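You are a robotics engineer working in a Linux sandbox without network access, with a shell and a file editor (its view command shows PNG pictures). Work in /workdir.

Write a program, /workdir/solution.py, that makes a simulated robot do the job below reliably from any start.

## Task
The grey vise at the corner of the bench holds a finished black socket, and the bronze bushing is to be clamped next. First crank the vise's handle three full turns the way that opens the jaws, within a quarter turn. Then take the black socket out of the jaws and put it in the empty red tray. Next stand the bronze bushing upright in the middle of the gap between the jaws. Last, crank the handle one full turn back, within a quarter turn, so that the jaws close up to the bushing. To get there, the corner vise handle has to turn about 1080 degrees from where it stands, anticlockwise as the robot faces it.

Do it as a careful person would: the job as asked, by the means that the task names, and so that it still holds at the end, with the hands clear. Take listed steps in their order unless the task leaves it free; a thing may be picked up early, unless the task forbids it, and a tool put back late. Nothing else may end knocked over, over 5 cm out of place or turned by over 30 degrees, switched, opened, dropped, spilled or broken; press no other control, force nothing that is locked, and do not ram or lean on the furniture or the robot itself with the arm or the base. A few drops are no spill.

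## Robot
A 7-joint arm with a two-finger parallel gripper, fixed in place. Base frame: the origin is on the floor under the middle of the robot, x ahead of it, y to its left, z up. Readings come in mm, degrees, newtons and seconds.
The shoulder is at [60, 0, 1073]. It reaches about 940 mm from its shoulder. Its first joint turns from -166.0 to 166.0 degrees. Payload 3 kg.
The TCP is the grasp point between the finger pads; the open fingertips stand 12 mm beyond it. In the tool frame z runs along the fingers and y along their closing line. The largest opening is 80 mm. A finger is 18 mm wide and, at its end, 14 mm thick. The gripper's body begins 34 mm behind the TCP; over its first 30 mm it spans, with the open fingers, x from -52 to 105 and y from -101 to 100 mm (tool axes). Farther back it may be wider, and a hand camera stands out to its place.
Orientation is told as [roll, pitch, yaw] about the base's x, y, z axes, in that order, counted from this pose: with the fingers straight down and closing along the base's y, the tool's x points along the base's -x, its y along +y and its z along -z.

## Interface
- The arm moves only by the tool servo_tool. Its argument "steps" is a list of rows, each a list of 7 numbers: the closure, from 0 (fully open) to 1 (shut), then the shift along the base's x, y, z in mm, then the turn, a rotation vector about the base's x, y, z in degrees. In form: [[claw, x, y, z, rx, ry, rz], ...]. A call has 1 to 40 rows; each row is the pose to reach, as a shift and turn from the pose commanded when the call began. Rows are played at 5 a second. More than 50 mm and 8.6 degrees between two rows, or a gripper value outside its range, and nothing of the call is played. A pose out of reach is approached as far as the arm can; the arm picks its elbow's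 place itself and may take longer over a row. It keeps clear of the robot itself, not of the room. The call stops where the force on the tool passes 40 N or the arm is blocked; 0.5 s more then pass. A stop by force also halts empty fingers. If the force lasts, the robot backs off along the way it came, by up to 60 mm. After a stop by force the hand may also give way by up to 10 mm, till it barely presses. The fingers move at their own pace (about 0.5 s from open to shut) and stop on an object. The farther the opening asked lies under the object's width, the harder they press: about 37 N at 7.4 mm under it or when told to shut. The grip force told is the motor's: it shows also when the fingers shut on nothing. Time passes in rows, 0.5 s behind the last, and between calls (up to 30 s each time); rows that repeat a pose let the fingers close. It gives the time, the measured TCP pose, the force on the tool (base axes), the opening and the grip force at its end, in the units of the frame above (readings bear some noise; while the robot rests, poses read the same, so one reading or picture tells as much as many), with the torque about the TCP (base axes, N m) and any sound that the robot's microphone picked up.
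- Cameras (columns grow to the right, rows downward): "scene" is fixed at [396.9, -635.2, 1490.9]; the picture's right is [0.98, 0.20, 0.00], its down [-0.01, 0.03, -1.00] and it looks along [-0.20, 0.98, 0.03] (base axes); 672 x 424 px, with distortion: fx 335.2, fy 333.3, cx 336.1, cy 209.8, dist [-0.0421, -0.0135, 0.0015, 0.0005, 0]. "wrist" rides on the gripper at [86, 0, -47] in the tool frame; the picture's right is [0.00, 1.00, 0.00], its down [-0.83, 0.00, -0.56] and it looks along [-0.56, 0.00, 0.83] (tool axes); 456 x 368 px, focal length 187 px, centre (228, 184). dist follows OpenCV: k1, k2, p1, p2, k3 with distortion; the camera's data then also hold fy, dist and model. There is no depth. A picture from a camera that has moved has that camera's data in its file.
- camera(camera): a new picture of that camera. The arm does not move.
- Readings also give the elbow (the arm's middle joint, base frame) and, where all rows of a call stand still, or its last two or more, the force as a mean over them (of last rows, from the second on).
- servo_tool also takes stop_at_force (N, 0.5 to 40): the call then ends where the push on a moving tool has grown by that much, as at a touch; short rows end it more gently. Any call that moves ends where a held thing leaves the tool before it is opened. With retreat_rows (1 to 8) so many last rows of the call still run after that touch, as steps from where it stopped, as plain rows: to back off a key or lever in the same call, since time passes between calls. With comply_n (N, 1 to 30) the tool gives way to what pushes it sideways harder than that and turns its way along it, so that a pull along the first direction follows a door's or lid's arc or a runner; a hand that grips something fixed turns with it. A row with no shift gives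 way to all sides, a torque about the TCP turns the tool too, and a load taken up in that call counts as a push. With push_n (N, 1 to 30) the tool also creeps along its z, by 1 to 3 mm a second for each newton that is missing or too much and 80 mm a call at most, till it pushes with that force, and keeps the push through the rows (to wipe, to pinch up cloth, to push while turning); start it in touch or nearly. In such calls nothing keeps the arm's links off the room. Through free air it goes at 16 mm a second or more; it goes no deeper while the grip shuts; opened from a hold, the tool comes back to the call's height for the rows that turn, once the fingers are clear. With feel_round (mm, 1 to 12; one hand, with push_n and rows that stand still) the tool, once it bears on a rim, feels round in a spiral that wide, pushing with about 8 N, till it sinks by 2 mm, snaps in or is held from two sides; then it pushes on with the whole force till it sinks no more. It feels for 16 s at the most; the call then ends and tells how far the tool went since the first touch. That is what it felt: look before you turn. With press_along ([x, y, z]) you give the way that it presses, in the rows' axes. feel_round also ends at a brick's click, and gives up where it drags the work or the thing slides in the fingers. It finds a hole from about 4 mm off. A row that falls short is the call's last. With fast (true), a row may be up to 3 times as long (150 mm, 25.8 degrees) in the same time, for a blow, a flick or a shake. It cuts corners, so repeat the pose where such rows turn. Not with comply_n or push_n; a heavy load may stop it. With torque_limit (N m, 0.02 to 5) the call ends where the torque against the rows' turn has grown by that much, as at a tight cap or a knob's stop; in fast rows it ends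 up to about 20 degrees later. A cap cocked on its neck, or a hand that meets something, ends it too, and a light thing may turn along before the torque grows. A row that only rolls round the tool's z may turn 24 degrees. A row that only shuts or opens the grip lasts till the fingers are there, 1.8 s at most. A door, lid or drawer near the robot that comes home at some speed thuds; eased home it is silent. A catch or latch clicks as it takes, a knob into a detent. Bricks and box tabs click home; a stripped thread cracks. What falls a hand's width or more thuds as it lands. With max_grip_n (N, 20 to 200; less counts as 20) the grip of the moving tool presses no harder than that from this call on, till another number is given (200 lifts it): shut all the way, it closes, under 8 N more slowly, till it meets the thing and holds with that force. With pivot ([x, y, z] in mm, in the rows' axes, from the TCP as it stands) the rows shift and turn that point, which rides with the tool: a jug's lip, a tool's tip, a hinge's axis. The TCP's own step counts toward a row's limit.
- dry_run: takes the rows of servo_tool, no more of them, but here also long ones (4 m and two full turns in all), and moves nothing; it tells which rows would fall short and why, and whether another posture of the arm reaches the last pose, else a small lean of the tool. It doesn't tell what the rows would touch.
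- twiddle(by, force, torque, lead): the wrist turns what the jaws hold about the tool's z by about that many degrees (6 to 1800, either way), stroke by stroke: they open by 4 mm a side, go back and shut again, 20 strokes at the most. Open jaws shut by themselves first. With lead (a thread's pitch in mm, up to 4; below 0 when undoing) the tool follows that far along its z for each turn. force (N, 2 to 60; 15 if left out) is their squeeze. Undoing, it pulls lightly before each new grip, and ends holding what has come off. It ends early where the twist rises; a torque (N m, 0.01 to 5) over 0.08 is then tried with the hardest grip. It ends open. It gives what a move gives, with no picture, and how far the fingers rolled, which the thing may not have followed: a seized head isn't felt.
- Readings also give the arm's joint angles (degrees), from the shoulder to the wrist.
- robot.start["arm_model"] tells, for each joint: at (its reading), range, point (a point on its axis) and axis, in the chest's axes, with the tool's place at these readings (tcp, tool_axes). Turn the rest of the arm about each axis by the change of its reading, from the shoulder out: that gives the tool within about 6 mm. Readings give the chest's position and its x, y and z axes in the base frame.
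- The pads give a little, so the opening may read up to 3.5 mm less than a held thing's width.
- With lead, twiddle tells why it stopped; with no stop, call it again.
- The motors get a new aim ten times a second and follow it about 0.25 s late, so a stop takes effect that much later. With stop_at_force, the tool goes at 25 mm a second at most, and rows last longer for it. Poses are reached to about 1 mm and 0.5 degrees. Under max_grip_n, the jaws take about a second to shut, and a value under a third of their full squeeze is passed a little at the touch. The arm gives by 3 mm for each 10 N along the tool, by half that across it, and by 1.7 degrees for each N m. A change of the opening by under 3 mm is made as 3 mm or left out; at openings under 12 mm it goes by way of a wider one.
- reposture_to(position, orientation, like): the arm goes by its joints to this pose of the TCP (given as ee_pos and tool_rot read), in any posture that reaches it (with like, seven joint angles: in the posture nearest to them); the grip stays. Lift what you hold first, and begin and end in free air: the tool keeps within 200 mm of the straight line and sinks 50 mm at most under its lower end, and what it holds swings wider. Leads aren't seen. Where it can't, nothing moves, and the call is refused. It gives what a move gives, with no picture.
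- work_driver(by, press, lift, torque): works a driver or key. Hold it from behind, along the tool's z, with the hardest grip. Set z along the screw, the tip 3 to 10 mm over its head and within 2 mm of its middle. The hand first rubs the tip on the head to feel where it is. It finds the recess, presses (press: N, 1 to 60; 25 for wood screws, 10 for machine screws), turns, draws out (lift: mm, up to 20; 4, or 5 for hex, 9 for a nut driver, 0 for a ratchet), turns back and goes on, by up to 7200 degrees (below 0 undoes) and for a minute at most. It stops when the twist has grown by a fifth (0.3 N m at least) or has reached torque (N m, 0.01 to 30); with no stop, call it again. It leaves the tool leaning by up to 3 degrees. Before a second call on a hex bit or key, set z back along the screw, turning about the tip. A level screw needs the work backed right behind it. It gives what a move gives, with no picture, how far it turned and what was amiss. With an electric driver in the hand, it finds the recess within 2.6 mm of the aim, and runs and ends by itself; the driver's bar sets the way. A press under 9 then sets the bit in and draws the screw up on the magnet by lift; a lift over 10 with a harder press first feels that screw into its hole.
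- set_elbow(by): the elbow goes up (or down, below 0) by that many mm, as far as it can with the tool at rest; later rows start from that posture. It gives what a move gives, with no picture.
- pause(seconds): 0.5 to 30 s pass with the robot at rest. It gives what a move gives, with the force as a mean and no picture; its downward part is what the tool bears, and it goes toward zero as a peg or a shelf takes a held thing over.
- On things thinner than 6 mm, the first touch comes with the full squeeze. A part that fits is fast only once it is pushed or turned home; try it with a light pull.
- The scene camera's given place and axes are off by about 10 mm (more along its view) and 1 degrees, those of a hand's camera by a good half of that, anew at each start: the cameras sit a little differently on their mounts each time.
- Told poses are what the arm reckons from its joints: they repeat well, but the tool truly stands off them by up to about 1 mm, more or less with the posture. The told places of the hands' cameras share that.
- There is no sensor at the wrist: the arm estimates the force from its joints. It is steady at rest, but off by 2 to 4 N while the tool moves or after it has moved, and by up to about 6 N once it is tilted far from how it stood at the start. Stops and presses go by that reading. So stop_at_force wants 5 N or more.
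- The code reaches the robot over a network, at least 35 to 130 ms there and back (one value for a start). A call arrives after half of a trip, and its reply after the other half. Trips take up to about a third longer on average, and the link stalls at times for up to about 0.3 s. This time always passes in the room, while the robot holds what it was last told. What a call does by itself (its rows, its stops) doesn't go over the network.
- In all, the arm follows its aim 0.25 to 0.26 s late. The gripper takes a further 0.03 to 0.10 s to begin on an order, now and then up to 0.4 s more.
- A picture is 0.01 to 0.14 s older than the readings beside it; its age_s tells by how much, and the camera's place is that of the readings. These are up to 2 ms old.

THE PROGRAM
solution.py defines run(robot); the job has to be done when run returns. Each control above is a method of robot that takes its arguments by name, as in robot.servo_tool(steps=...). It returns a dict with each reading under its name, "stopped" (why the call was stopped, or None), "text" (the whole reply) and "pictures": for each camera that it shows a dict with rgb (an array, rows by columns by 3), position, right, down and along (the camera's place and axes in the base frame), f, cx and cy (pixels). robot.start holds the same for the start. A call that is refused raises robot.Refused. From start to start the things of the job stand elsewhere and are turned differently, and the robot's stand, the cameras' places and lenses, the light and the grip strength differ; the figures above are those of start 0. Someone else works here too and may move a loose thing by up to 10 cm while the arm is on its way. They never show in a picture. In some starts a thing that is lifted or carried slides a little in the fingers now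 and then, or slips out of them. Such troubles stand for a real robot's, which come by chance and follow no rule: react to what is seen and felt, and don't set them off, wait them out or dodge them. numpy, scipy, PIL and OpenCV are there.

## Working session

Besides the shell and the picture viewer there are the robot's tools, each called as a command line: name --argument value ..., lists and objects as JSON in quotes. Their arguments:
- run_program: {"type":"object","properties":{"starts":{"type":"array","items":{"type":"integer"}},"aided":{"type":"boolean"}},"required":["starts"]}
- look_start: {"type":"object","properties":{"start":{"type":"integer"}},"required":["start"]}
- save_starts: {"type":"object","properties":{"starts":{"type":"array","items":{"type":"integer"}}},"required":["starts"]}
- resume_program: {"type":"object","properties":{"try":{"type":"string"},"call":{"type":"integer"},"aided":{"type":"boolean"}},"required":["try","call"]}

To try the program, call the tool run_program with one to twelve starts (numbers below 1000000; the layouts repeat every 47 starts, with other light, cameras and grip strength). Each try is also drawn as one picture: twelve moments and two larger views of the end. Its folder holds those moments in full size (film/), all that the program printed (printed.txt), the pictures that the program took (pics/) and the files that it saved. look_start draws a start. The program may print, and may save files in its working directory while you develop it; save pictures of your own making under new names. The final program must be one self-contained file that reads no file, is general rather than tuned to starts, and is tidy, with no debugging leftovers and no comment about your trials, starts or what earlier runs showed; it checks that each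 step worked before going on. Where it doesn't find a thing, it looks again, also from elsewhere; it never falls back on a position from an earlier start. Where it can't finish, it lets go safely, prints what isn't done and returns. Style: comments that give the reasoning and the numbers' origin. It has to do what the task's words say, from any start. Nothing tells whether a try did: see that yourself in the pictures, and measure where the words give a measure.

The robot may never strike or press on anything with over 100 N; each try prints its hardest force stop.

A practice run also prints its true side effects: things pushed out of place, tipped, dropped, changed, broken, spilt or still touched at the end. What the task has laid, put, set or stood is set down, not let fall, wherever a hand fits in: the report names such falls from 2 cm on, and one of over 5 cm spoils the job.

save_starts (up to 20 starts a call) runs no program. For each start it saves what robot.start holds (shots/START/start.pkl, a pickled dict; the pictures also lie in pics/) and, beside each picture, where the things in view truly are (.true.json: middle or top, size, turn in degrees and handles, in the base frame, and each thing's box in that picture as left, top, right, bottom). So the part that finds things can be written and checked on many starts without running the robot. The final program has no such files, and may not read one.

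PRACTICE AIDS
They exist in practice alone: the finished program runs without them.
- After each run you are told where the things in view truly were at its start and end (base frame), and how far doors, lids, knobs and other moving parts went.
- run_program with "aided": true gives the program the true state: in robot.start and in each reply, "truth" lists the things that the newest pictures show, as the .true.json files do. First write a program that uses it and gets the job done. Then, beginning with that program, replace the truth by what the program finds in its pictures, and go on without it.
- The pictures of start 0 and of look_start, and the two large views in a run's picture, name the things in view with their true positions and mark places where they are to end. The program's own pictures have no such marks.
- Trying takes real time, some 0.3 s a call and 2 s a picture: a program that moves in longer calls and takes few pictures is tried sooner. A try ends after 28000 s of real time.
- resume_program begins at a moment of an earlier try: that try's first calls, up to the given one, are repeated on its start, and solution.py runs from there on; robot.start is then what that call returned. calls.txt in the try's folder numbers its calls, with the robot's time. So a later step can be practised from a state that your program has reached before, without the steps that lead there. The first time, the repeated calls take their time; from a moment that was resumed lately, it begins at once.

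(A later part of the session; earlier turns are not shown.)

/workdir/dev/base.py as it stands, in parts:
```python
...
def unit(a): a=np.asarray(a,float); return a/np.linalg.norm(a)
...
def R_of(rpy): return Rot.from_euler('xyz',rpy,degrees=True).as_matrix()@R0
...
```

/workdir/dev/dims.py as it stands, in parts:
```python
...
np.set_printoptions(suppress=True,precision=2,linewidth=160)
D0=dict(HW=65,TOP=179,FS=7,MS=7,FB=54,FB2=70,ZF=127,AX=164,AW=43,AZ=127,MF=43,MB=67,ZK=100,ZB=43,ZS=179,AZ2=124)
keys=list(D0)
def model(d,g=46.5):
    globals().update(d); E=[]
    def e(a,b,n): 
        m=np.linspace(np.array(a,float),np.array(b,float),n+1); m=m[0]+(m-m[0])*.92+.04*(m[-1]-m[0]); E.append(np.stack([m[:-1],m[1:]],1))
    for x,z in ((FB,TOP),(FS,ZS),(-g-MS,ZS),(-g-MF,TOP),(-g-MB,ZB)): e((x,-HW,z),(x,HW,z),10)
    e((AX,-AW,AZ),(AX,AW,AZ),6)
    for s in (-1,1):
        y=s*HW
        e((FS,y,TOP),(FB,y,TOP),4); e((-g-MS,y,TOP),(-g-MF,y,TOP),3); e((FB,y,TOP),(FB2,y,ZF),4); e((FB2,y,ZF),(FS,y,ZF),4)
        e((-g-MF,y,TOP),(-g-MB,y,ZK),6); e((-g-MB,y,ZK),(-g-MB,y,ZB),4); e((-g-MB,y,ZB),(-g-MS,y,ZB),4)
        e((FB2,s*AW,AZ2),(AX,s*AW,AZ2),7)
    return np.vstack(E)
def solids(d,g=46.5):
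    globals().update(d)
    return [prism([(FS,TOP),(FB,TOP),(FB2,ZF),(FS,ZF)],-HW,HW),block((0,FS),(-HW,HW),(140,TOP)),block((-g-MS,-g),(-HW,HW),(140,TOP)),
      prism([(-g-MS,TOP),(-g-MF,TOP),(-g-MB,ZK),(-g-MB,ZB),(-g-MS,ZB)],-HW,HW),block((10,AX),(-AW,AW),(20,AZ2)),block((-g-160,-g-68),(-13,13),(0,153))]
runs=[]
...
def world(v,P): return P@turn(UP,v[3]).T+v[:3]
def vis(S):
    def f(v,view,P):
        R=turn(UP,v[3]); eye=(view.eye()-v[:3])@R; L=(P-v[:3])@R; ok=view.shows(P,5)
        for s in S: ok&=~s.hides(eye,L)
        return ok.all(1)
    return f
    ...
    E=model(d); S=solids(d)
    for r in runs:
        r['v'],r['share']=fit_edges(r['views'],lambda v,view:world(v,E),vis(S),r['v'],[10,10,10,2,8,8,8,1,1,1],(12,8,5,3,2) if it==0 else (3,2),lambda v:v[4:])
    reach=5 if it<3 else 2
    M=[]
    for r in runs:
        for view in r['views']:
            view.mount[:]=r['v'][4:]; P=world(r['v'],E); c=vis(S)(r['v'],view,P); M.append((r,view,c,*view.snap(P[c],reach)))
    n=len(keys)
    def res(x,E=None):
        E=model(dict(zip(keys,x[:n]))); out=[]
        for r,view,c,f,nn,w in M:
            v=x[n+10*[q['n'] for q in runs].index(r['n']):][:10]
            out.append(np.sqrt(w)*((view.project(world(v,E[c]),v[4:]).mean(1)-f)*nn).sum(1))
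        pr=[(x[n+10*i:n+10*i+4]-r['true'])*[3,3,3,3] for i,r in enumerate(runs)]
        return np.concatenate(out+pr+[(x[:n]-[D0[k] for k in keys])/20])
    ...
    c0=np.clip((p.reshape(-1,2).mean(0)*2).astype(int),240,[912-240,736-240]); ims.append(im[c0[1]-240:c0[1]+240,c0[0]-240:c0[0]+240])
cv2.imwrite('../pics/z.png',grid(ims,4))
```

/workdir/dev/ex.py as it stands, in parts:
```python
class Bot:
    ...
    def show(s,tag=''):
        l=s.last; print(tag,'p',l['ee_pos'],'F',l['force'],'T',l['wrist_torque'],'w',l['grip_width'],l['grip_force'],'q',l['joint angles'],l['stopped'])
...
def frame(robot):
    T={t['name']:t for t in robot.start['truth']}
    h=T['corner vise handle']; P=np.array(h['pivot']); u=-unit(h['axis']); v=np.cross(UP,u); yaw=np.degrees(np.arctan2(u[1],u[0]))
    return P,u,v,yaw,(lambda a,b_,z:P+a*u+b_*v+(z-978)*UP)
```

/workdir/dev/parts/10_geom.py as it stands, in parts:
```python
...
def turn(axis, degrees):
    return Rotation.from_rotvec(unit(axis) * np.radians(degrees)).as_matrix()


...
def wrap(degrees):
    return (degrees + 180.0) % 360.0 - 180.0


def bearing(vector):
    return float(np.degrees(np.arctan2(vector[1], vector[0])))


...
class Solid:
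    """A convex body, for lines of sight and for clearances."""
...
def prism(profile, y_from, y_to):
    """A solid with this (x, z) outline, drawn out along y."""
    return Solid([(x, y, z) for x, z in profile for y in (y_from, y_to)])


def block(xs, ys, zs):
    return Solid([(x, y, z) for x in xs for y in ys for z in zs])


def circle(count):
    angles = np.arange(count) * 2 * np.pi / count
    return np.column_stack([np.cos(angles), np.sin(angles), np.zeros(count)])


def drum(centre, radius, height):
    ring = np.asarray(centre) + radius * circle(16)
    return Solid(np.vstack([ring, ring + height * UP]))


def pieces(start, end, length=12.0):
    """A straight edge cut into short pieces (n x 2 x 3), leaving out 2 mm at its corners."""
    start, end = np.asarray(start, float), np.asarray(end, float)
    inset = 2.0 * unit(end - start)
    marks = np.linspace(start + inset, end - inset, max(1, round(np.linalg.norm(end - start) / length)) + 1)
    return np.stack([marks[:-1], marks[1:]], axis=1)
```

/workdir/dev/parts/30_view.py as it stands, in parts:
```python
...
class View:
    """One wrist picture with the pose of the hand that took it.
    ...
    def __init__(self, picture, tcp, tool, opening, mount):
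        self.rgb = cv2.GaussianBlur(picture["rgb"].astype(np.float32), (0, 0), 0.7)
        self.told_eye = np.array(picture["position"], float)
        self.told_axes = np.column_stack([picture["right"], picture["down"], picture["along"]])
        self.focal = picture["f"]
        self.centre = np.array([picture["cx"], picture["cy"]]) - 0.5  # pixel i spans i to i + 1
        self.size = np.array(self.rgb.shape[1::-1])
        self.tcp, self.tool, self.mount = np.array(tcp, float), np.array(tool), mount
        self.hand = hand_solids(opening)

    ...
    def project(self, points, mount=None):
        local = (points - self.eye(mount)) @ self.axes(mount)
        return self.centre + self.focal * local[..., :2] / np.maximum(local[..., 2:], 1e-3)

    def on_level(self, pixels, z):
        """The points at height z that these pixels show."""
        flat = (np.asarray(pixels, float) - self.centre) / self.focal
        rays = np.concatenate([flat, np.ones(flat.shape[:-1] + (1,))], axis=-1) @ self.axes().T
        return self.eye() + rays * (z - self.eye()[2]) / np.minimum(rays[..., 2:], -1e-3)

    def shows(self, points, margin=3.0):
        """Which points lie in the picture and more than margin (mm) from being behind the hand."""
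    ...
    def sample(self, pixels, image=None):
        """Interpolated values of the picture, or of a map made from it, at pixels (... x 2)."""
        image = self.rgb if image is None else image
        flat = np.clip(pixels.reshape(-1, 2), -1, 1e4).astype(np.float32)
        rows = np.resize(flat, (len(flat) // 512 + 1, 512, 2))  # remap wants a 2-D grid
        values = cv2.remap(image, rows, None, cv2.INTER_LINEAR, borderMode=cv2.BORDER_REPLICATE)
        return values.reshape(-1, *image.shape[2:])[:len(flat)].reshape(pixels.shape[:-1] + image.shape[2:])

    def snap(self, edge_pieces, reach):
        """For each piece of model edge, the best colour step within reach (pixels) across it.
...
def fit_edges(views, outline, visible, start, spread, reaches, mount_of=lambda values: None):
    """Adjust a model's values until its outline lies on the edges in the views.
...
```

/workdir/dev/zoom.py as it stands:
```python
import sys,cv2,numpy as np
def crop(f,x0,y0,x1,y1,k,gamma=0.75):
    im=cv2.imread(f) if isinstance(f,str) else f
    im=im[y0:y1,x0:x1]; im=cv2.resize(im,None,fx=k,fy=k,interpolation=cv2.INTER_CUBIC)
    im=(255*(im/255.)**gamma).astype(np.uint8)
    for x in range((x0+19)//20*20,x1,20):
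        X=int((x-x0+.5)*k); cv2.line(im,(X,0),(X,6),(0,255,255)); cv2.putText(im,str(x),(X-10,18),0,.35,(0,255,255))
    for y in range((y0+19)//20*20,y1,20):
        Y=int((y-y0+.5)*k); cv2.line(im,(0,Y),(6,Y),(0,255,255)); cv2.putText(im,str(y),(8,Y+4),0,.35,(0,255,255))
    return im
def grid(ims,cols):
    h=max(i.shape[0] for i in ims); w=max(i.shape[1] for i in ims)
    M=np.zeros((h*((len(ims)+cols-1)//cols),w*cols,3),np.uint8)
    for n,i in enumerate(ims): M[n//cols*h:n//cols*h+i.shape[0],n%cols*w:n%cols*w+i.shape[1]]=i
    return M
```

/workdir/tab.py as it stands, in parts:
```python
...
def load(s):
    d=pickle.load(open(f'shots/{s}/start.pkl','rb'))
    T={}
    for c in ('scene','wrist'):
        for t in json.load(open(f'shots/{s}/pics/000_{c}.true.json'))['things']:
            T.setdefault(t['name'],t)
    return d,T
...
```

View /workdir/pics/z.png

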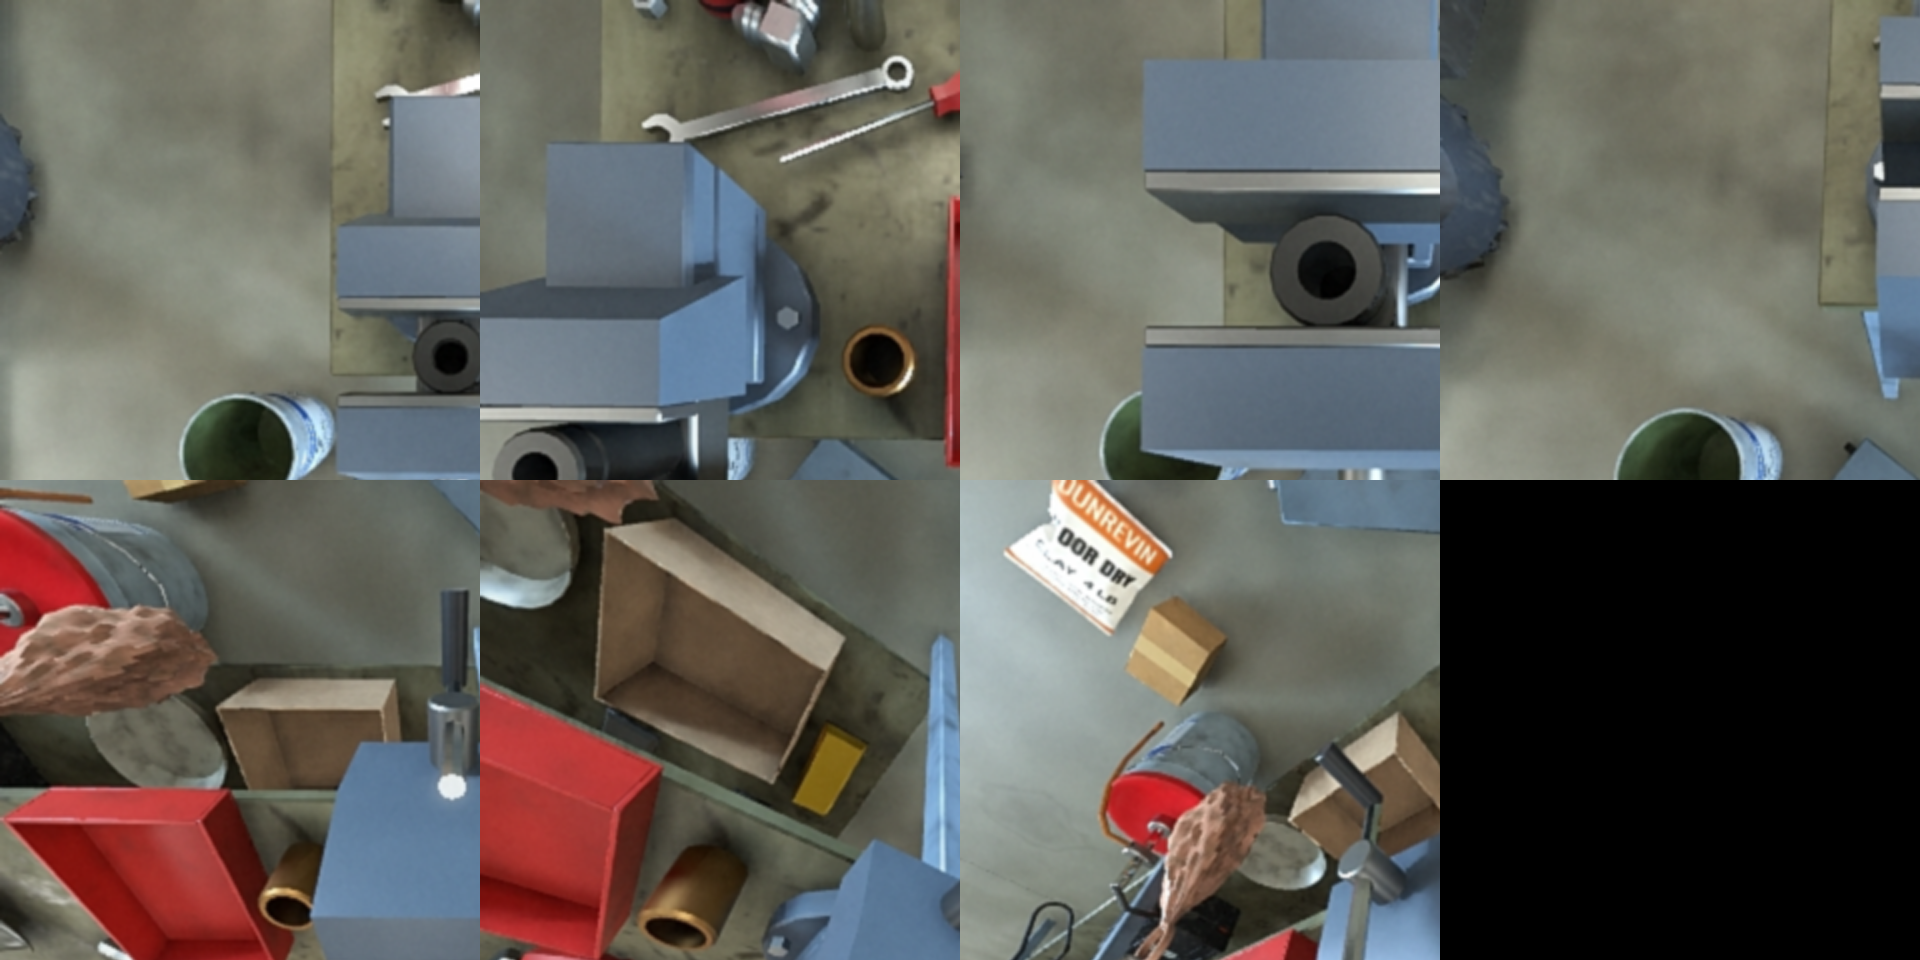

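```bash
cd /workdir/dev; cat > parts/20_hand.py <<'E'

# The hand in the tool frame, from the data sheet's spans and its outline seen from the side.
HAND_BODY = prism([(-17, -34), (17, -34), (22, -50), (32, -95), (32, -110), (-32, -110), (-32, -95), (-22, -50)],
                  -102, 102)
HAND_FITTINGS = [
    prism([(77, -60), (95, -46), (107, -65), (88, -79)], -14, 14),  # the camera
    prism([(25, -88), (28, -98), (84, -74), (80, -64)], -6, 6),  # its bracket
    block((-53, -28), (-25, 25), (-82, -44)),  # the box on the other side
    drum((0, 0, -260), 48, 155),  # the wrist
]


def finger_solids(opening):
    """Each finger is a pad and a crooked shank behind it."""
    solids = []
    for side in (-1, 1):
        pad = side * opening / 2
        shank = ((9, 5, -8), (9, 15, -8), (11, 12, -34), (11, 27, -34), (11, 27, -22))
        solids.append(block((-9, 9), (pad, pad + side * 14), (-9, 12)))
        solids.append(Solid([(sign * x, pad + side * y, z) for sign in (-1, 1) for x, y, z in shank]))
    return solids

E
sed -i 's/self.hand = hand_solids(opening)/self.hand = [HAND_BODY] + finger_solids(opening)/' parts/30_view.py
sed -i "s#cv2.imwrite('../pics/z.png',grid(ims,4))#cv2.imwrite('../pics/z.png',cv2.resize(grid(ims,4),None,fx=.7,fy=.7,interpolation=cv2.INTER_AREA))#" dims.py
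time python3 dims.py | tail -12
```

```text
{'HW': 65.0, 'TOP': 179.3, 'FS': 4.5, 'MS': 4.8, 'FB': 52.1, 'FB2': 80.6, 'ZF': 123.9, 'AX': 163.3, 'AW': 41.1, 'AZ': 129.6, 'MF': 43.2, 'MB': 68.1, 'ZK': 109.7, 'ZB': 44.4, 'ZS': 177.9, 'AZ2': 129.2}
{'HW': 65.0, 'TOP': 179.3, 'FS': 4.5, 'MS': 4.9, 'FB': 52.0, 'FB2': 80.5, 'ZF': 124.0, 'AX': 163.2, 'AW': 41.1, 'AZ': 129.6, 'MF': 43.2, 'MB': 68.2, 'ZK': 109.7, 'ZB': 44.3, 'ZS': 178.1, 'AZ2': 129.2}
009_start10 [-0.02  0.89  0.66] -0.11 [ 2.06 -1.53 -0.29 -0.14 -0.92 -0.51] 0.88
009_start11 [-0.68  0.55 -0.06] 0.01 [-4.9   1.68 -6.63 -0.38 -0.62 -0.05] 0.88
009_start13 [-0.52 -0.8   1.19] 0.02 [-3.57  2.92 -6.91 -0.12 -0.15  0.08] 0.9
009_start2 [-0.59 -0.36 -1.06] -0.08 [ 7.38  8.29 -0.73  0.51  0.16  0.3 ] 0.91
009_start32 [ 0.38 -0.03 -0.17] -0.09 [7.26 4.22 7.37 0.21 0.2  0.04] 0.96
009_start4 [-0.19  0.98  0.08] -0.04 [-1.39  2.15 -6.09 -0.17  0.42  0.1 ] 0.95
009_start6 [-1.51  1.72  1.06] 0.13 [ 1.93 -4.46  5.5  -0.43  0.17 -0.59] 0.83
009_start7 [0.03 0.33 0.02] -0.09 [ -8.43   3.46 -13.63   0.4    0.54   0.29] 0.93
009_start8 [-0.38  0.45 -0.93] -0.06 [-6.18  0.57 -5.24  0.14  0.16 -0.54] 0.95
009_start9 [-0.52 -0.45 -0.07] -0.03 [-0.38  1.22 -8.67  0.25 -0.15 -0.74] 0.95
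real	0m21.125s
user	0m27.043s
sys	0m0.222s
```

View /workdir/pics/z.png

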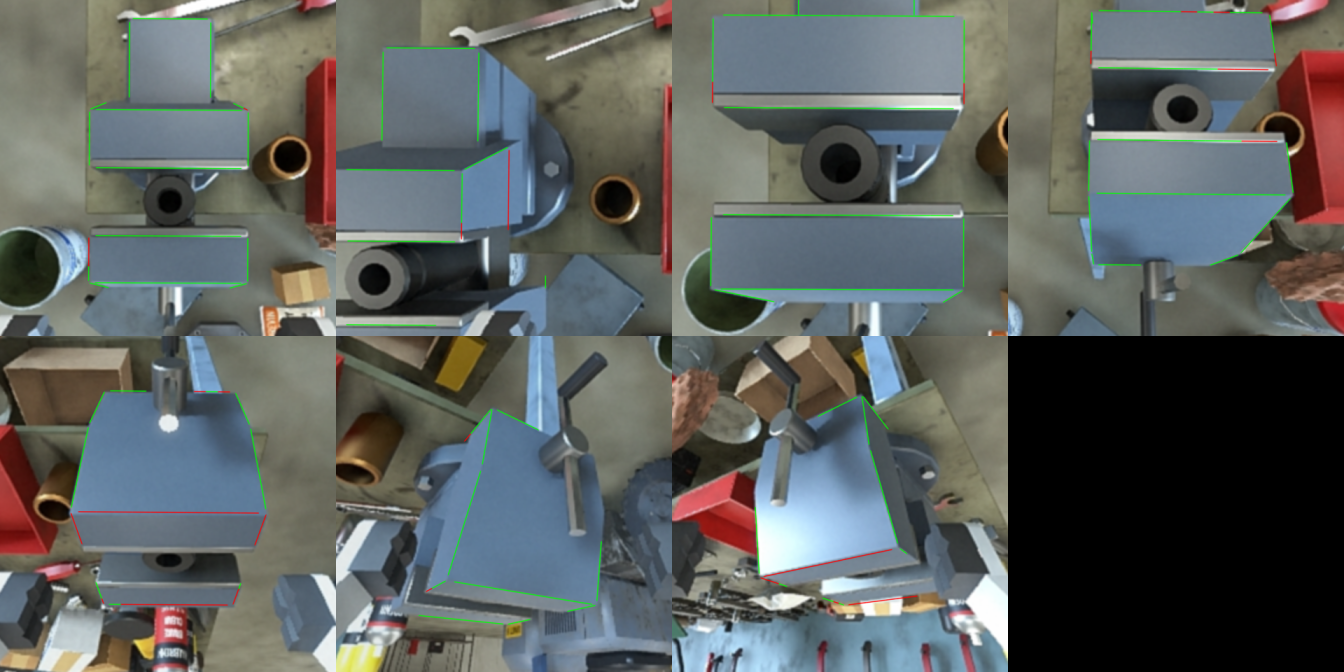

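```bash
cd /workdir/dev; python3 - <<'E'
s=open('dims.py').read()
s=s.replace("D0=dict(HW=65,TOP=179,FS=7,MS=7,FB=54,FB2=70,ZF=127,AX=164,AW=43,AZ=127,MF=43,MB=67,ZK=100,ZB=43,ZS=179,AZ2=124)","D0=dict(HW=65,TOP=180,FS=12,MS=5,FB=52,FB2=87,ZF=112,AX=163,AW=41,AZ=130,MF=43,MB=68,ZK=110,ZB=44,ZS=180,AZ2=130,FI=4,MI=-3,ZI=179,ZP=146,FP=4)")
s=s.replace("(-g-MB,ZB)): e(","(-g-MB,ZB),(FI,ZI),(-g-MI,ZI),(FP,ZP)): e(")
s=s.replace("block((0,FS),(-HW,HW),(140,TOP)),block((-g-MS,-g),(-HW,HW),(140,TOP))","block((max(FI,FP)+.5,FS),(-HW,HW),(147,ZI)),block((-g-MS,-g-MI),(-HW,HW),(147,ZI))")
s=s.replace("block((-g-160","drum((-23,0,98),21,75),block((-g-160")
s=s.replace("reach=5 if it<3 else 2","reach=3 if it<3 else 2")
s+='''
for r in runs:
    E=model(d); M=[]
    for view in r['views']:
        view.mount[:]=r['v'][4:]; P=world(r['v'],E); c=vis(solids(d))(r['v'],view,P); M.append((view,c,*view.snap(P[c],2.5)))
    def res(v):
        out=[]
        for view,c,f,nn,w in M:
            p=view.project(world(v,E[c]),v[4:10]).mean(1)-view.centre; p=p*(1+v[10]/100+v[11]/100*(p**2).sum(1,keepdims=True)/187**2)+view.centre
            out.append(np.sqrt(w)*((p-f)*nn).sum(1))
        return np.concatenate(out)
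    o=least_squares(res,np.r_[r['v'],0,0],loss='cauchy',f_scale=.5); e=o.x[:4]-r['true']
    print(r['n'],e[:3]@turn(UP,r['true'][3]),round(e[3],2),o.x[4:],np.median(np.abs(o.fun)).round(2),np.median(np.abs(res(np.r_[r['v'],0,0]))).round(2))
'''
open('dims.py','w').write(s)
E
time python3 dims.py | tail -21
```

```text
{'HW': 65.0, 'TOP': 179.7, 'FS': 10.5, 'MS': 5.3, 'FB': 51.6, 'FB2': 103.0, 'ZF': 78.4, 'AX': 162.2, 'AW': 41.1, 'AZ': 130.5, 'MF': 43.5, 'MB': 68.5, 'ZK': 110.0, 'ZB': 44.7, 'ZS': 179.1, 'AZ2': 129.3, 'FI': 3.7, 'MI': -0.8, 'ZI': 179.2, 'ZP': 144.8, 'FP': 4.8}
009_start10 [-0.25  1.03  1.74] -0.0 [ 2.32 -1.18 -1.83 -0.18 -0.98 -0.63] 0.86
009_start11 [-0.55  0.55  0.06] 0.05 [-4.68  1.77 -7.01 -0.41 -0.67 -0.03] 0.86
009_start13 [-0.18 -0.73  0.77] 0.07 [-3.5   2.89 -6.75 -0.12 -0.18  0.04] 0.88
009_start2 [-0.26 -0.27 -1.41] -0.05 [ 7.44  8.05 -0.72  0.44  0.14  0.25] 0.88
009_start32 [ 0.45 -0.01  0.06] -0.05 [7.57 4.22 6.96 0.14 0.11 0.02] 0.89
009_start4 [-0.01  1.04  0.05] 0.01 [-1.37  2.12 -6.39 -0.22  0.41  0.06] 0.9
009_start6 [-0.06  1.71 -0.  ] 0.15 [ 1.86 -6.2   6.17 -0.63  0.17 -0.59] 0.79
009_start7 [0.15 0.41 0.02] -0.04 [ -8.5    3.36 -14.03   0.32   0.55   0.25] 0.91
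009_start8 [-0.13  0.51 -1.14] -0.02 [-6.16  0.44 -5.39  0.08  0.15 -0.57] 0.9
009_start9 [-0.37 -0.38 -0.06] -0.0 [-0.39  1.25 -8.95  0.22 -0.15 -0.78] 0.92
009_start10 [-0.48  1.01  2.28] -0.01 [ 2.34 -1.16 -3.55 -0.22 -0.97 -0.64  0.58 -0.07] 0.36 0.39
009_start11 [-0.49  0.58 -0.16] 0.06 [-4.59  1.8  -6.21 -0.38 -0.69 -0.04 -0.31  0.1 ] 0.29 0.29
009_start13 [-0.24 -0.73  0.95] 0.07 [-3.56  2.88 -7.02 -0.14 -0.16  0.04  0.09 -0.12] 0.24 0.24
009_start2 [-0.39 -0.25 -1.15] -0.02 [ 7.34  8.19  0.62  0.48  0.17  0.23 -0.77 -0.07] 0.28 0.31
009_start32 [ 0.45 -0.05  0.11] -0.05 [ 7.72  4.34  7.06  0.18  0.07  0.02 -0.28  0.33] 0.24 0.29
009_start4 [-0.15  1.08  0.42] 0.02 [-1.46  2.21 -6.71 -0.22  0.43  0.05  0.01 -0.09] 0.26 0.26
009_start6 [-0.04  1.79 -0.11] 0.17 [ 1.62 -6.22  6.14 -0.64  0.22 -0.58  0.19 -0.2 ] 0.42 0.43
009_start7 [ 0.18  0.42 -0.01] -0.03 [ -8.49   3.3  -13.76   0.32   0.54   0.25  -0.13   0.02] 0.19 0.2
009_start8 [-0.1   0.53 -1.22] -0.01 [-6.2   0.34 -5.06  0.07  0.16 -0.58 -0.04 -0.15] 0.22 0.23
009_start9 [-0.3  -0.38 -0.27] -0.0 [-0.36  1.22 -8.25  0.23 -0.16 -0.78 -0.23  0.01] 0.22 0.23
real	0m25.699s
user	0m30.230s
sys	0m0.319s
```

```bash
cd /workdir/dev; cat > parts/25_things.py <<'E'

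# ---------------------------------------------------------------- the things, as measured (mm)

BENCH_HEIGHT = 900.0  # only seeds the search for the vise; the fit then measures the height

# The vise's frame: x from the fixed jaw's face towards the back, y to the left, z up from the bench.
JAW_HALF_WIDTH = 65.0
JAW_TOP = 180.0
PLATE = 8.0  # thickness of each jaw's steel face
SLIDE_TOP = 98.0  # work stands on the slide bar, which travels with the moving jaw
BENCH_FRONT, BENCH_LEFT = -40.0, 120.0  # the bench's edges at the vise's corner
SPINDLE_HEIGHT = 78.0
LEAD = 6.0  # jaw travel per turn; anticlockwise opens
CRANK_RADIUS = 68.0
BAR_OFFSET, BAR_RADIUS, BAR_LENGTH = 99.5, 5.5, 146.0  # offsets count from the moving jaw's face
KNOB_OFFSET, KNOB_RADIUS, KNOB_LENGTH = 132.0, 9.0, 50.0

TRAY_HALF = np.array([110.0, 80.0])  # outside, at the rim
TRAY_RIM, TRAY_FLOOR = 50.0, 4.0


@dataclass(frozen=True)
class Frame:
    """A level frame on the bench."""
    origin: np.ndarray
    yaw: float

    @property
    def axes(self):
        return turn(UP, self.yaw)

    def world(self, points):
        return np.asarray(points, float) @ self.axes.T + self.origin

    def local(self, points):
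        return (np.asarray(points, float) - self.origin) @ self.axes


@dataclass(frozen=True)
class Vise(Frame):
    gap: float

    def solids(self):
        """The castings, the steel faces and the slide, in the vise's frame."""
        half, face = JAW_HALF_WIDTH, -self.gap
        return [
            prism([(PLATE, JAW_TOP), (49, JAW_TOP), (84, 110), (PLATE, 110)], -half, half),  # fixed jaw
            block((0, PLATE), (-half, half), (145, JAW_TOP - 1)),
            block((PLATE, 160), (-41, 41), (20, 130)),  # body and anvil
            block((PLATE, 150), (-55, 55), (20, 60)),
            drum((70, 0, 0), 95, 22),  # swivel base
            block((face, PLATE), (-28, 28), (50, SLIDE_TOP - 1)),
            block((face - PLATE, face), (-half, half), (145, JAW_TOP - 1)),
            prism([(face - PLATE, JAW_TOP), (face - 46, JAW_TOP), (face - 71, 110), (face - 71, 45),
                   (face - PLATE, 45)], -half, half),  # moving jaw
        ]

    def edges(self):
        """The crisp edges of the painted castings, in the vise's frame."""
        half, face = JAW_HALF_WIDTH, -self.gap
        across = ((49, JAW_TOP, half), (PLATE, JAW_TOP - 0.5, half), (face - PLATE, JAW_TOP - 0.5, half),
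                  (face - 46, JAW_TOP, half), (face - 71, 45, half), (160, 130, 41))
        flanks = (([(PLATE, JAW_TOP), (49, JAW_TOP), (84, 110)], half), ([(78, 129.5), (160, 129.5)], 41),
                  ([(face - PLATE, JAW_TOP), (face - 46, JAW_TOP), (face - 71, 110), (face - 71, 45)], half))
        found = [pieces((x, -y, z), (x, y, z)) for x, z, y in across]
        for path, y in flanks:
            for (x0, z0), (x1, z1) in zip(path, path[1:]):
                found += [pieces((x0, side, z0), (x1, side, z1)) for side in (-y, y)]
        return np.vstack(found)

    def hider(self):
        """A test of which points (base frame) the vise hides from an eye."""
        solids = self.solids()
        return lambda eye, points: np.any([s.hides(self.local(eye), self.local(points)) for s in solids], axis=0)

    def crank_point(self, angle, offset, radius=CRANK_RADIUS):
        """A point that turns with the crank. Angle 0 is knob down; anticlockwise counts up."""
        arm = turn(-X, angle) @ (-radius * UP)
        return self.world(arm + (-self.gap - offset, 0.0, SPINDLE_HEIGHT))


@dataclass(frozen=True)
class Tray(Frame):
    def solids(self):
        (x, y), heights = TRAY_HALF, (0, TRAY_RIM)
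        return ([block((side * x, side * (x - 5)), (-y, y), heights) for side in (-1, 1)]
                + [block((-x, x), (side * y, side * (y - 5)), heights) for side in (-1, 1)])

    def edges(self):
        corners = [(sx * TRAY_HALF[0], sy * TRAY_HALF[1], TRAY_RIM) for sx, sy in ((1, 1), (-1, 1), (-1, -1), (1, -1))]
        return np.vstack([pieces(corners[k - 1], corners[k], 20.0) for k in range(4)])


def ramp(values, low, high):
    return np.clip((values - low) / (high - low), 0.0, 1.0)


# Colour tests, from 0 to 1. They use ratios of the channels, so that brightness drops out.

def blue_grey(rgb):
    return ramp((rgb[..., 2] - rgb[..., 0]) / (rgb.sum(axis=-1) + 30), -0.04, 0.08)


def red(rgb):
    return ramp((rgb[..., 0] - rgb[..., 1]) / (rgb[..., 0] + 15), 0.3, 0.5)


def bronze(rgb):
    r, g, b = np.moveaxis(rgb, -1, 0)
    green_lack = (r - g) / (r + 10)  # about 0.25 on bronze, 0 on the olive bench, 0.7 on the tray
    return ramp((r - b) / (r + 10), 0.25, 0.42) * ramp(green_lack, 0.08, 0.16) * ramp(green_lack, 0.55, 0.42)


def black(rgb):
    return ramp(rgb.max(axis=-1) / np.median(rgb), 0.85, 0.5)


@dataclass(frozen=True)
class Tube:
    """A hollow cylinder, and once it has been seen, its centre and axis in the base frame."""
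    name: str
    radius: float
    bore: float
    length: float
    colour: object
    centre: np.ndarray = None
    axis: np.ndarray = None

    def at(self, centre, axis=UP):
        return replace(self, centre=np.array(centre, float), axis=unit(axis))

    @property
    def top(self):
        return self.centre + self.axis * self.length / 2

    @property
    def foot(self):
        return self.centre - self.axis * self.length / 2

    @property
    def lean(self):
        return float(np.degrees(np.arccos(min(1.0, abs(self.axis[2])))))

    def ring(self, count):
        """Unit vectors round the axis."""
        side = unit(np.cross(self.axis, (0.8, 0.5, 0.33)))  # any direction that no axis takes
        return circle(count)[:, :2] @ np.array([side, np.cross(self.axis, side)])

    def solid(self):
        return Solid(np.vstack([end + self.radius * self.ring(16) for end in (self.foot, self.top)]))

    def flanks(self, eye):
        """The two lines where the eye's rays graze the wall."""
        to_eye = eye - self.centre
        to_eye = to_eye - self.axis * (to_eye @ self.axis)
        cosine = min(0.99, self.radius / np.linalg.norm(to_eye))
        near, side = cosine * unit(to_eye), np.sqrt(1 - cosine ** 2) * np.cross(self.axis, unit(to_eye))
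        return np.vstack([pieces(self.foot + offset, self.top + offset, 9.0)
                          for offset in (self.radius * (near + side), self.radius * (near - side))])

    def edges(self, eye):
        """The flanks, and the rim and the bore of each end."""
        ring = self.ring(24)
        chords = np.stack([ring, np.roll(ring, 1, axis=0)], axis=1) / np.cos(np.pi / 24)
        return np.vstack([self.flanks(eye)] + [end + radius * chords for end in (self.top, self.foot)
                                               for radius in (self.radius, self.bore)])

    def faces(self, eye, edge_pieces):
        """Which pieces of edges() the tube itself does not hide."""
        offset, to_eye = edge_pieces.mean(axis=1) - self.centre, eye - edge_pieces.mean(axis=1)
        along = offset @ self.axis
        outward = offset - np.outer(along, self.axis)
        on_wall = np.linalg.norm(outward, axis=1) > self.radius - 1.0
        on_end = np.abs(along) > self.length / 2 - 1.0
        end_shows = np.sign(along) * (to_eye @ self.axis) > 0.15 * np.linalg.norm(to_eye, axis=1)
        over_wall = np.linalg.norm(np.cross(eye - self.centre, self.axis)) > 1.3 * self.radius
        return np.where(on_end, end_shows | (on_wall & ((outward * to_eye).sum(axis=1) > 0)), over_wall)


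SOCKET = Tube("socket", radius=21.5, bore=10.5, length=75.0, colour=black)
BUSHING = Tube("bushing", radius=28.0, bore=21.0, length=70.0, colour=bronze)

E
cat > parts/40_find.py <<'E'

# ---------------------------------------------------------------- finding things

def best_placements(view, colour, level, patches, yaws, count):
    """Slide and turn a pattern over the picture, laid flat at the height `level`.

    patches are (x from, x to, y from, y to, weight) in the pattern's frame. The score is the
    weighted sum of their mean colour, with what cannot be seen counted as neither for nor against.
    Gives the best few as (score, x, y, yaw).
    """
    cell = 4.0
    span, small = np.arange(-520.0, 521.0, cell), np.arange(-160.0, 161.0, cell)
    middle = view.on_level(view.centre, level)
    ground = middle + np.dstack([*np.meshgrid(span, span), np.zeros((len(span), len(span)))])
    flat = (view.sample(view.project(ground), colour(view.rgb)) - 0.5) * view.shows(ground)
    offsets = np.dstack(np.meshgrid(small, small))
    scores = []
    for yaw in yaws:
        x, y = np.moveaxis(offsets @ turn(UP, yaw)[:2, :2], -1, 0)
        kernel = np.zeros(x.shape, np.float32)
        for x0, x1, y0, y1, weight in patches:
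            inside = (x >= x0) & (x < x1) & (y >= y0) & (y < y1)
            kernel += weight * inside / inside.sum()
        scores.append(cv2.filter2D(flat.astype(np.float32), -1, kernel, borderType=cv2.BORDER_CONSTANT))
    best, best_yaw = np.max(scores, axis=0), np.argmax(scores, axis=0)
    found = []
    for _ in range(count):
        spot = np.unravel_index(best.argmax(), best.shape)
        found.append((float(best[spot]), *ground[spot][:2], yaws[best_yaw[spot]]))
        best[np.linalg.norm(ground - ground[spot], axis=-1) < 30.0] = -1.0
    return found


def fit_vise(views, vise, reaches, mount=None, pose_spread=15.0):
    """Fit the vise's place, heading and gap; given a first guess of the mount, fit that too."""
    closed, wide, hidden = replace(vise, gap=40.0).edges(), replace(vise, gap=41.0).edges(), vise.solids()
    crank = block((-vise.gap - 160, -vise.gap - 71), (-14, 14), (0, 153))

    def model(values):
        return Vise(values[:3], values[3], values[4])

    def outline(values, view):
        return model(values).world(closed + (wide - closed) * (values[4] - 40.0))

    def visible(values, view, edge_pieces):
        eye, local = model(values).local(view.eye()), model(values).local(edge_pieces)
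        covered = np.any([solid.hides(eye, local) for solid in hidden + [crank]], axis=0)
        return (view.shows(edge_pieces, 6.0) & ~covered).all(axis=1)

    start, spread = [*vise.origin, vise.yaw, vise.gap], [pose_spread] * 3 + [pose_spread / 3, 3.0]
    if mount is None:
        values, share = fit_edges(views, outline, visible, start, spread, reaches)
        return model(values), share, None
    values, share = fit_edges(views, outline, visible, [*start, *mount], spread + [8.0] * 3 + [0.8] * 3,
                              reaches, lambda values: values[5:])
    return model(values), share, values[5:]


def spot_vise(view, gap):
    """The likeliest vise in one view from above, and the share of its edges that the picture has."""
    half, front = JAW_HALF_WIDTH, -gap - PLATE
    patches = [(PLATE, 49, -half, half, 0.5), (front - 38, front, -half, half, 0.5),  # two painted jaws
               (front, PLATE, -half, half, -0.4),  # bare steel and the work between them
               (front - 38, 49, half, half + 16, -0.3), (front - 38, 49, -half - 16, -half, -0.3)]
    outward = bearing(view.tcp)  # the crank has to face the robot, more or less
    best = (None, 0.0)
    for score, x, y, yaw in best_placements(view, blue_grey, BENCH_HEIGHT + JAW_TOP, patches,
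                                            outward + np.arange(-75.0, 76.0, 5.0), 3):
        if score > 0.2:
            vise, share, _ = fit_vise([view], Vise(np.array([x, y, BENCH_HEIGHT]), yaw, gap), (8, 5, 3, 2))
            best = max(best, (vise, share), key=lambda pair: pair[1])
    return best


def calibrate(views, vise):
    """Fit the vise and the camera's mount together, from views with the hand turned several ways.

    The mount may be 10 mm off, enough to catch neighbouring edges, so several guesses compete.
    """
    shifts = [np.zeros(3), *(7.0 * np.eye(3)), *(-7.0 * np.eye(3))]
    fits = [fit_vise(views, replace(vise, origin=vise.origin + views[0].told_axes @ shift), (12, 8, 6, 4, 3, 2),
                     np.concatenate([shift, np.zeros(3)])) for shift in shifts]
    vise, _, mount = max(fits, key=lambda fit: fit[1])
    vise, share, views[0].mount[:] = fit_vise(views, vise, (3, 2, 2), mount)
    return vise, share


def measure_gap(views, vise):
    """The vise with the gap that the views show. Guesses a turn to either side compete."""
    fits = [fit_vise(views, replace(vise, gap=vise.gap + change), (5, 3, 2, 2), pose_spread=0.5)
            for change in LEAD * np.arange(-3.0, 3.1, 1.0)]
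    best, share, _ = max(fits, key=lambda fit: fit[1])
    return replace(vise, gap=best.gap), share


def find_knob(views, vise):
    """The crank's angle, from the flanks of its knob and bar, and the share of them that fits."""
    hides = vise.hider()

    def outline(values, view):
        knob = Tube("knob", KNOB_RADIUS, 0.0, KNOB_LENGTH, black).at(
            vise.crank_point(values[0], KNOB_OFFSET), vise.axes[:, 0])
        hub = vise.crank_point(values[0], BAR_OFFSET, 0.0)
        bar = Tube("bar", BAR_RADIUS, 0.0, BAR_LENGTH, None).at(hub, vise.crank_point(values[0], BAR_OFFSET) - hub)
        return np.vstack([knob.flanks(view.eye()), bar.flanks(view.eye())])

    def visible(values, view, edge_pieces):
        return (view.shows(edge_pieces) & ~hides(view.eye(), edge_pieces)).all(axis=1)

    def darkness(angle):  # the bar looks the same after half a turn; the black knob tells its ends apart
        core = np.array([vise.crank_point(angle, KNOB_OFFSET + step) for step in (-15, -5, 5, 15)])
        return np.mean([black(view.rgb)[tuple(np.clip(view.project(core), 0, view.size - 1).astype(int).T[::-1])]
                        for view in views])

    fits = [fit_edges(views, outline, visible, [angle], [5.0], (5, 2)) for angle in np.arange(0.0, 360.0, 6.0)]
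    values, share = max(fits, key=lambda fit: fit[1] + 0.2 * darkness(fit[0][0]))
    return float(wrap(values[0])), share


def find_tray(view, bench):
    """The red tray on the bench, or None."""
    x, y = TRAY_HALF
    patches = [(-x, x, -y, y, 1.0), (x, x + 14, -y, y, -0.25), (-x - 14, -x, -y, y, -0.25),
               (-x, x, y, y + 14, -0.25), (-x, x, -y - 14, -y, -0.25)]
    (score, x, y, yaw), = best_placements(view, red, bench + TRAY_RIM, patches, np.arange(0.0, 180.0, 4.0), 1)
    if score < 0.45:
        return None
    edges = Tray(np.zeros(3), 0.0).edges()

    def model(values):
        return Tray(np.array([*values[:2], bench]), values[2])

    values, share = fit_edges([view], lambda values, _: model(values).world(edges),
                              lambda values, view, edge_pieces: view.shows(edge_pieces).all(axis=1),
                              [x, y, yaw], [10.0, 10.0, 4.0], (10, 6, 3, 2))
    return model(values) if share > 0.4 else None


def fit_tube(views, model, spread, reaches, hides):
    """Fit a tube whose pose is model(values), starting from zeros. Gives it and its share of edges."""
    def visible(values, view, edge_pieces):
        free = view.shows(edge_pieces) & ~hides(view.eye(), edge_pieces)
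        return free.all(axis=1) & model(values).faces(view.eye(), edge_pieces)

    values, share = fit_edges(views, lambda values, view: model(values).edges(view.eye()), visible,
                              np.zeros(len(spread)), spread, reaches)
    return model(values), share


def find_standing(views, tube, feet, hides):
    """A tube standing on one of the spots `feet` (a grid a few mm fine), or None.

    Its top shows as a ring of its own colour round a darker bore.
    """
    tops, rays = feet + tube.length * UP, circle(12)
    total, seen = np.zeros(len(feet)), np.zeros(len(feet))
    for view in views:
        ring = view.project(tops[:, None] + rays * (tube.radius + tube.bore) / 2)
        light = view.sample(ring).sum(axis=-1)
        dark = view.sample(view.project(tops[:, None] + rays * tube.bore * 0.65)).sum(axis=-1)
        contrast = np.quantile((light - dark) / (light + dark + 30), 0.25, axis=1)
        around = view.sample(view.project(tops[:, None] + rays * tube.bore * 0.9), tube.colour(view.rgb))
        colour = np.maximum(view.sample(ring, tube.colour(view.rgb)), around).mean(axis=1)
        shown = view.shows(tops) & ~hides(view.eye(), tops + 2.0 * UP)
        total, seen = total + shown * contrast * colour, seen + shown
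    score = total / np.maximum(seen, 1)
    if score.max() < 0.08:
        return None
    centre = feet[score.argmax()] + tube.length / 2 * UP
    found, share = fit_tube(views, lambda values: tube.at(centre + values), [4.0, 4.0, 0.3], (4, 3, 2), hides)
    return found if share > 0.4 else None


def spots(frame, xs, ys, z, step):
    """A level grid of points in the base frame."""
    x, y = np.meshgrid(np.arange(xs[0], xs[1] + 0.1, step), np.arange(ys[0], ys[1] + 0.1, step))
    return frame.world(np.column_stack([x.ravel(), y.ravel(), np.full(x.size, z)]))

E
cat > load.py <<'E'
import glob,pickle,sys,time,os
os.chdir('/workdir/dev')
for f in sorted(glob.glob('parts/[1-8]*.py')): exec(compile(open(f).read(),f,'exec'))
from base import R_of
from zoom import grid
np.set_printoptions(suppress=True,precision=1,linewidth=170)
def draw(view,Ps,k=2,ok=None):
    im=cv2.resize(view.rgb[...,::-1].astype(np.uint8),None,fx=k,fy=k,interpolation=cv2.INTER_CUBIC)
    for P in Ps:
        if len(P)==0: continue
        f,nn,w=view.snap(P,2); p=view.project(P); ok=(np.abs(((p.mean(1)-f)*nn).sum(1))<1)&(w>.3)
        for (a,b),o in zip(np.clip(p,-2000,2000),ok): cv2.line(im,tuple((((a+.5)*k-.5)*16).astype(int)),tuple((((b+.5)*k-.5)*16).astype(int)),(0,255,0) if o else (255,0,255),1,cv2.LINE_AA,4)
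    return im
E
cat > t1.py <<'E'
from load import *
out=[]
for f in sorted(glob.glob('../runs/009*/views.pkl')):
    log,T=pickle.load(open(f,'rb')); m=np.zeros(6)
    h=T['corner vise handle']; u=-unit(h['axis']); true=Vise(np.array(h['pivot'])+138*u-78*UP,bearing(u),46.5)
    V={l[0]:View(l[1],l[2],R_of(l[3]),80,m) for l in log}
    t0=time.time(); s=''
    best=(None,0)
    for k in V:
        if k[0]=='s':
            v,sh=spot_vise(V[k],46.5)
            if v: s+=f' {k}:{sh:.2f}/{np.linalg.norm(v.origin-true.origin):.0f}'
            if sh>best[1]: best=(v,sh)
    t1=time.time(); v,sh=spot_vise(V['A'],46.5); s+=f' A:{sh:.2f}'
    v,sh=calibrate([V[k] for k in 'ABCGDEF'],v); t2=time.time()
    print(f.split('/')[2],s,'|',true.local(v.origin),round(v.yaw-true.yaw,2),round(v.gap,2),round(sh,2),m,f'{t1-t0:.1f}s {t2-t1:.1f}s')
    a,sh=find_knob([V['E'],V['F']],v); t3=time.time(); H=v.hider()
    s=f'   knob {a:.1f} {sh:.2f} {t3-t2:.1f}s tray'
    for k in 'ACD':
        t=find_tray(V[k],v.origin[2]); s+=f' {k}:'+(str((t.origin-T['scrap tray']['top'])[:2]) if t else '-')
    s+='\n   sock'
    for k in 'ABCD':
        t=find_standing([V[k]],SOCKET,spots(v,(-v.gap+15,-15),(-40,40),SLIDE_TOP,2),H); s+=f' {k}:'+(str((t.centre-T['impact socket']['centre'])[:2]) if t else '-')
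    s+=' bush'
    for k in 'ACDE':
        t=find_standing([V[k]],BUSHING,spots(v,(-30,250),(-450,-90),0,3),H); s+=f' {k}:'+(str((t.centre-T['bronze bushing']['centre'])[:2]) if t else '-')
    print(s); out.append((V,v,T,true))
pickle.dump([(m_,v.origin,v.yaw,v.gap) for m_,v in [(o[0]['A'].mount,o[1]) for o in out]],open('cal.pkl','wb'))
E
python3 t1.py
```

```text
009_start10  s-60:0.61/954 s-30:0.48/780 s0:0.41/142 s30:0.33/144 s60:0.22/547 s90:0.37/894 A:0.97 | [-0.8  1.1  2.2] 0.05 46.58 0.87 [ 1.9 -0.9 -2.6 -0.2 -0.8 -0.7] 1.4s 1.0s
   knob 0.1 0.61 1.7s tray A:[-2.5  3.1] C:[-2.   4.6] D:[-60.6  10.5]
   sock A:[-0.3  0.2] B:[-1.4  1.5] C:[-0.   1.1] D:[-1.2  1. ] bush A:[-1.2  1.1] C:[-1.3  0.4] D:[-1.1  1.3] E:[-0.  -0.1]
009_start11  s90:0.35/201 s60:0.83/10 s30:0.42/238 s0:0.52/922 s-30:0.60/1015 s-60:0.24/1768 A:0.98 | [-0.6  0.6 -0.9] 0.08 46.41 0.9 [-4.8  1.7 -6.3 -0.4 -0.6 -0.1] 1.2s 1.0s
   knob -0.4 0.69 1.6s tray A:[-1.8 -0. ] C:[ 0.4 -0.8] D:[-66.2 -23.5]
   sock A:[0.3 0.3] B:[-1.2  0.6] C:[-0.3  1. ] D:[-0.7  0.2] bush A:[-0.7  0.4] C:[-0.1 -0.1] D:[-2.6  0.8] E:[1.3 2.2]
009_start13  s-60:0.38/210 s-30:0.96/8 s0:0.33/182 s30:0.26/693 s60:0.45/1286 s90:0.31/1227 A:0.87 | [-0.5 -0.7  0.6] 0.09 46.46 0.9 [-3.6  2.9 -6.9 -0.1 -0.1  0.1] 1.2s 1.0s
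   knob 0.1 0.81 1.7s tray A:[-2.   0.6] C:[-0.7  0.3] D:-
   sock A:[-0.1  0.3] B:[-0.5  0.2] C:[-0.4 -0.7] D:[-0.8 -0. ] bush A:[-0.1 -1.7] C:[ 0.2 -0.6] D:[-0.7  1. ] E:[-0.3 -0.2]
009_start2  s-60:0.60/887 s-30:0.49/680 s0:0.87/9 s30:0.88/10 s60:0.32/589 s90:0.53/1242 A:0.91 | [-0.5 -0.3 -1.8] -0.04 46.43 0.91 [ 7.1  8.2 -0.4  0.5  0.2  0.2] 1.2s 1.0s
   knob 0.5 0.81 1.7s tray A:[-7.  27.6] C:[-0.9 -0.4] D:[-18.2  54. ]
   sock A:[-0.7 -0.5] B:[-0.6  0.2] C:[ 0.6 -0.3] D:[-0.5 -0. ] bush A:[-1.  -0.5] C:[ 0.7 -2.5] D:[-1.3  0.1] E:[-2.2 -0.4]
009_start32  s90:0.44/955 s60:0.35/567 s30:0.34/105 s0:0.43/137 s-30:0.40/497 s-60:0.48/919 A:0.94 | [ 0.1  0.  -0.5] -0.03 46.27 0.92 [7.2 4.2 7.3 0.1 0.2 0. ] 1.3s 1.0s
   knob 0.1 0.77 1.6s tray A:[-1.2  0.8] C:[-0.1  4.4] D:-
   sock A:[ 0.8 -0. ] B:[0.1 0.2] C:[ 0.4 -0. ] D:[0.5 0.1] bush A:[ 0.2 -1.3] C:[ 0.1 -0.2] D:[-0.3  1.8] E:[ 1.6 -0.4]
009_start4  s90:0.29/201 s60:0.85/1 s30:0.36/227 s0:0.49/917 s-30:0.47/1009 s-60:0.31/1249 A:0.97 | [-0.4  1.1 -0.2] 0.03 46.41 0.91 [-1.6  2.1 -6.4 -0.2  0.5  0. ] 1.3s 1.1s
   knob 0.4 0.74 1.6s tray A:[-25.5  18.3] C:[-0.2  0.7] D:[-48.5  31.1]
   sock A:[-0.5  1.1] B:[-1.  1.] C:[-0.2  0.8] D:[-0.9  1.2] bush A:[0.9 0.2] C:[-0.2  0.9] D:[-2.  3.] E:[2.3 3.5]
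009_start6  s90:0.29/187 s60:0.31/137 s30:0.54/660 s0:0.68/866 s-30:0.57/1008 s-60:0.21/1281 A:0.96 | [-0.6  1.8  0.1] 0.21 46.51 0.84 [ 1.9 -5.8  5.9 -0.6  0.2 -0.7] 1.3s 1.0s
   knob -0.3 0.77 1.6s tray A:[-0.   1.9] C:[0.1 0.5] D:[ 2. 46.]
   sock A:[-0.1  1.4] B:[-2.   1.3] C:[-0.5  1.2] D:[-0.2  2.2] bush A:[0.1 1.5] C:[-0.3  0.9] D:[-0.2  2.4] E:[-2.3  2. ]
009_start7  s-60:0.54/888 s-30:0.41/555 s0:0.38/98 s30:0.45/37 s60:0.24/719 s90:0.36/903 A:0.97 | [-0.1  0.4 -0.6] -0.04 46.39 0.95 [ -8.6   3.3 -13.6   0.3   0.6   0.3] 1.2s 0.9s
   knob -0.1 0.80 1.5s tray A:[-0.7  0.6] C:[-0.3  0. ] D:[-60.3  30.5]
   sock A:[0.3 0.1] B:[-0.2  0.6] C:[0.7 0. ] D:[-0.   0.5] bush A:[-0.1 -1.1] C:[-0.3 -0.1] D:[-1.3  1.3] E:[1.  0.7]
009_start8  s90:0.31/191 s60:0.92/9 s30:0.52/660 s0:0.59/871 s-30:0.32/1119 s-60:0.15/1299 A:0.98 | [-0.2  0.5 -1.9] -0.02 46.49 0.94 [-6.2  0.4 -4.9  0.1  0.2 -0.6] 1.2s 0.9s
   knob -0.2 0.77 1.6s tray A:[-21.4  21.8] C:[-2.9  4.1] D:[-45.4  46.9]
   sock A:[0. 1.] B:[-0.7  0.6] C:[0.2 0.8] D:[-0.5  0.1] bush A:[ 1.1 -0.6] C:[ 2.7 -0.5] D:[-1.8  0.8] E:[-0.5  1.2]
009_start9  s-60:0.44/627 s-30:0.98/9 s0:0.29/208 s30:0.26/695 s60:0.38/1299 A:0.97 | [-0.4 -0.4 -0.9] 0.01 46.47 0.95 [-0.5  1.1 -8.4  0.2 -0.1 -0.8] 1.1s 1.0s
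   knob -0.0 0.81 1.5s tray A:[-1.2  1.2] C:[0.7 1.6] D:[-20.7  68.5]
   sock A:[-0.3  0.6] B:[0.1 1.2] C:[-0.2  0.2] D:[-0.3  0.9] bush A:[-1.5  0.2] C:[-0.8  0.2] D:[-1.2  1.2] E:[ 0.6 -0.6]
```

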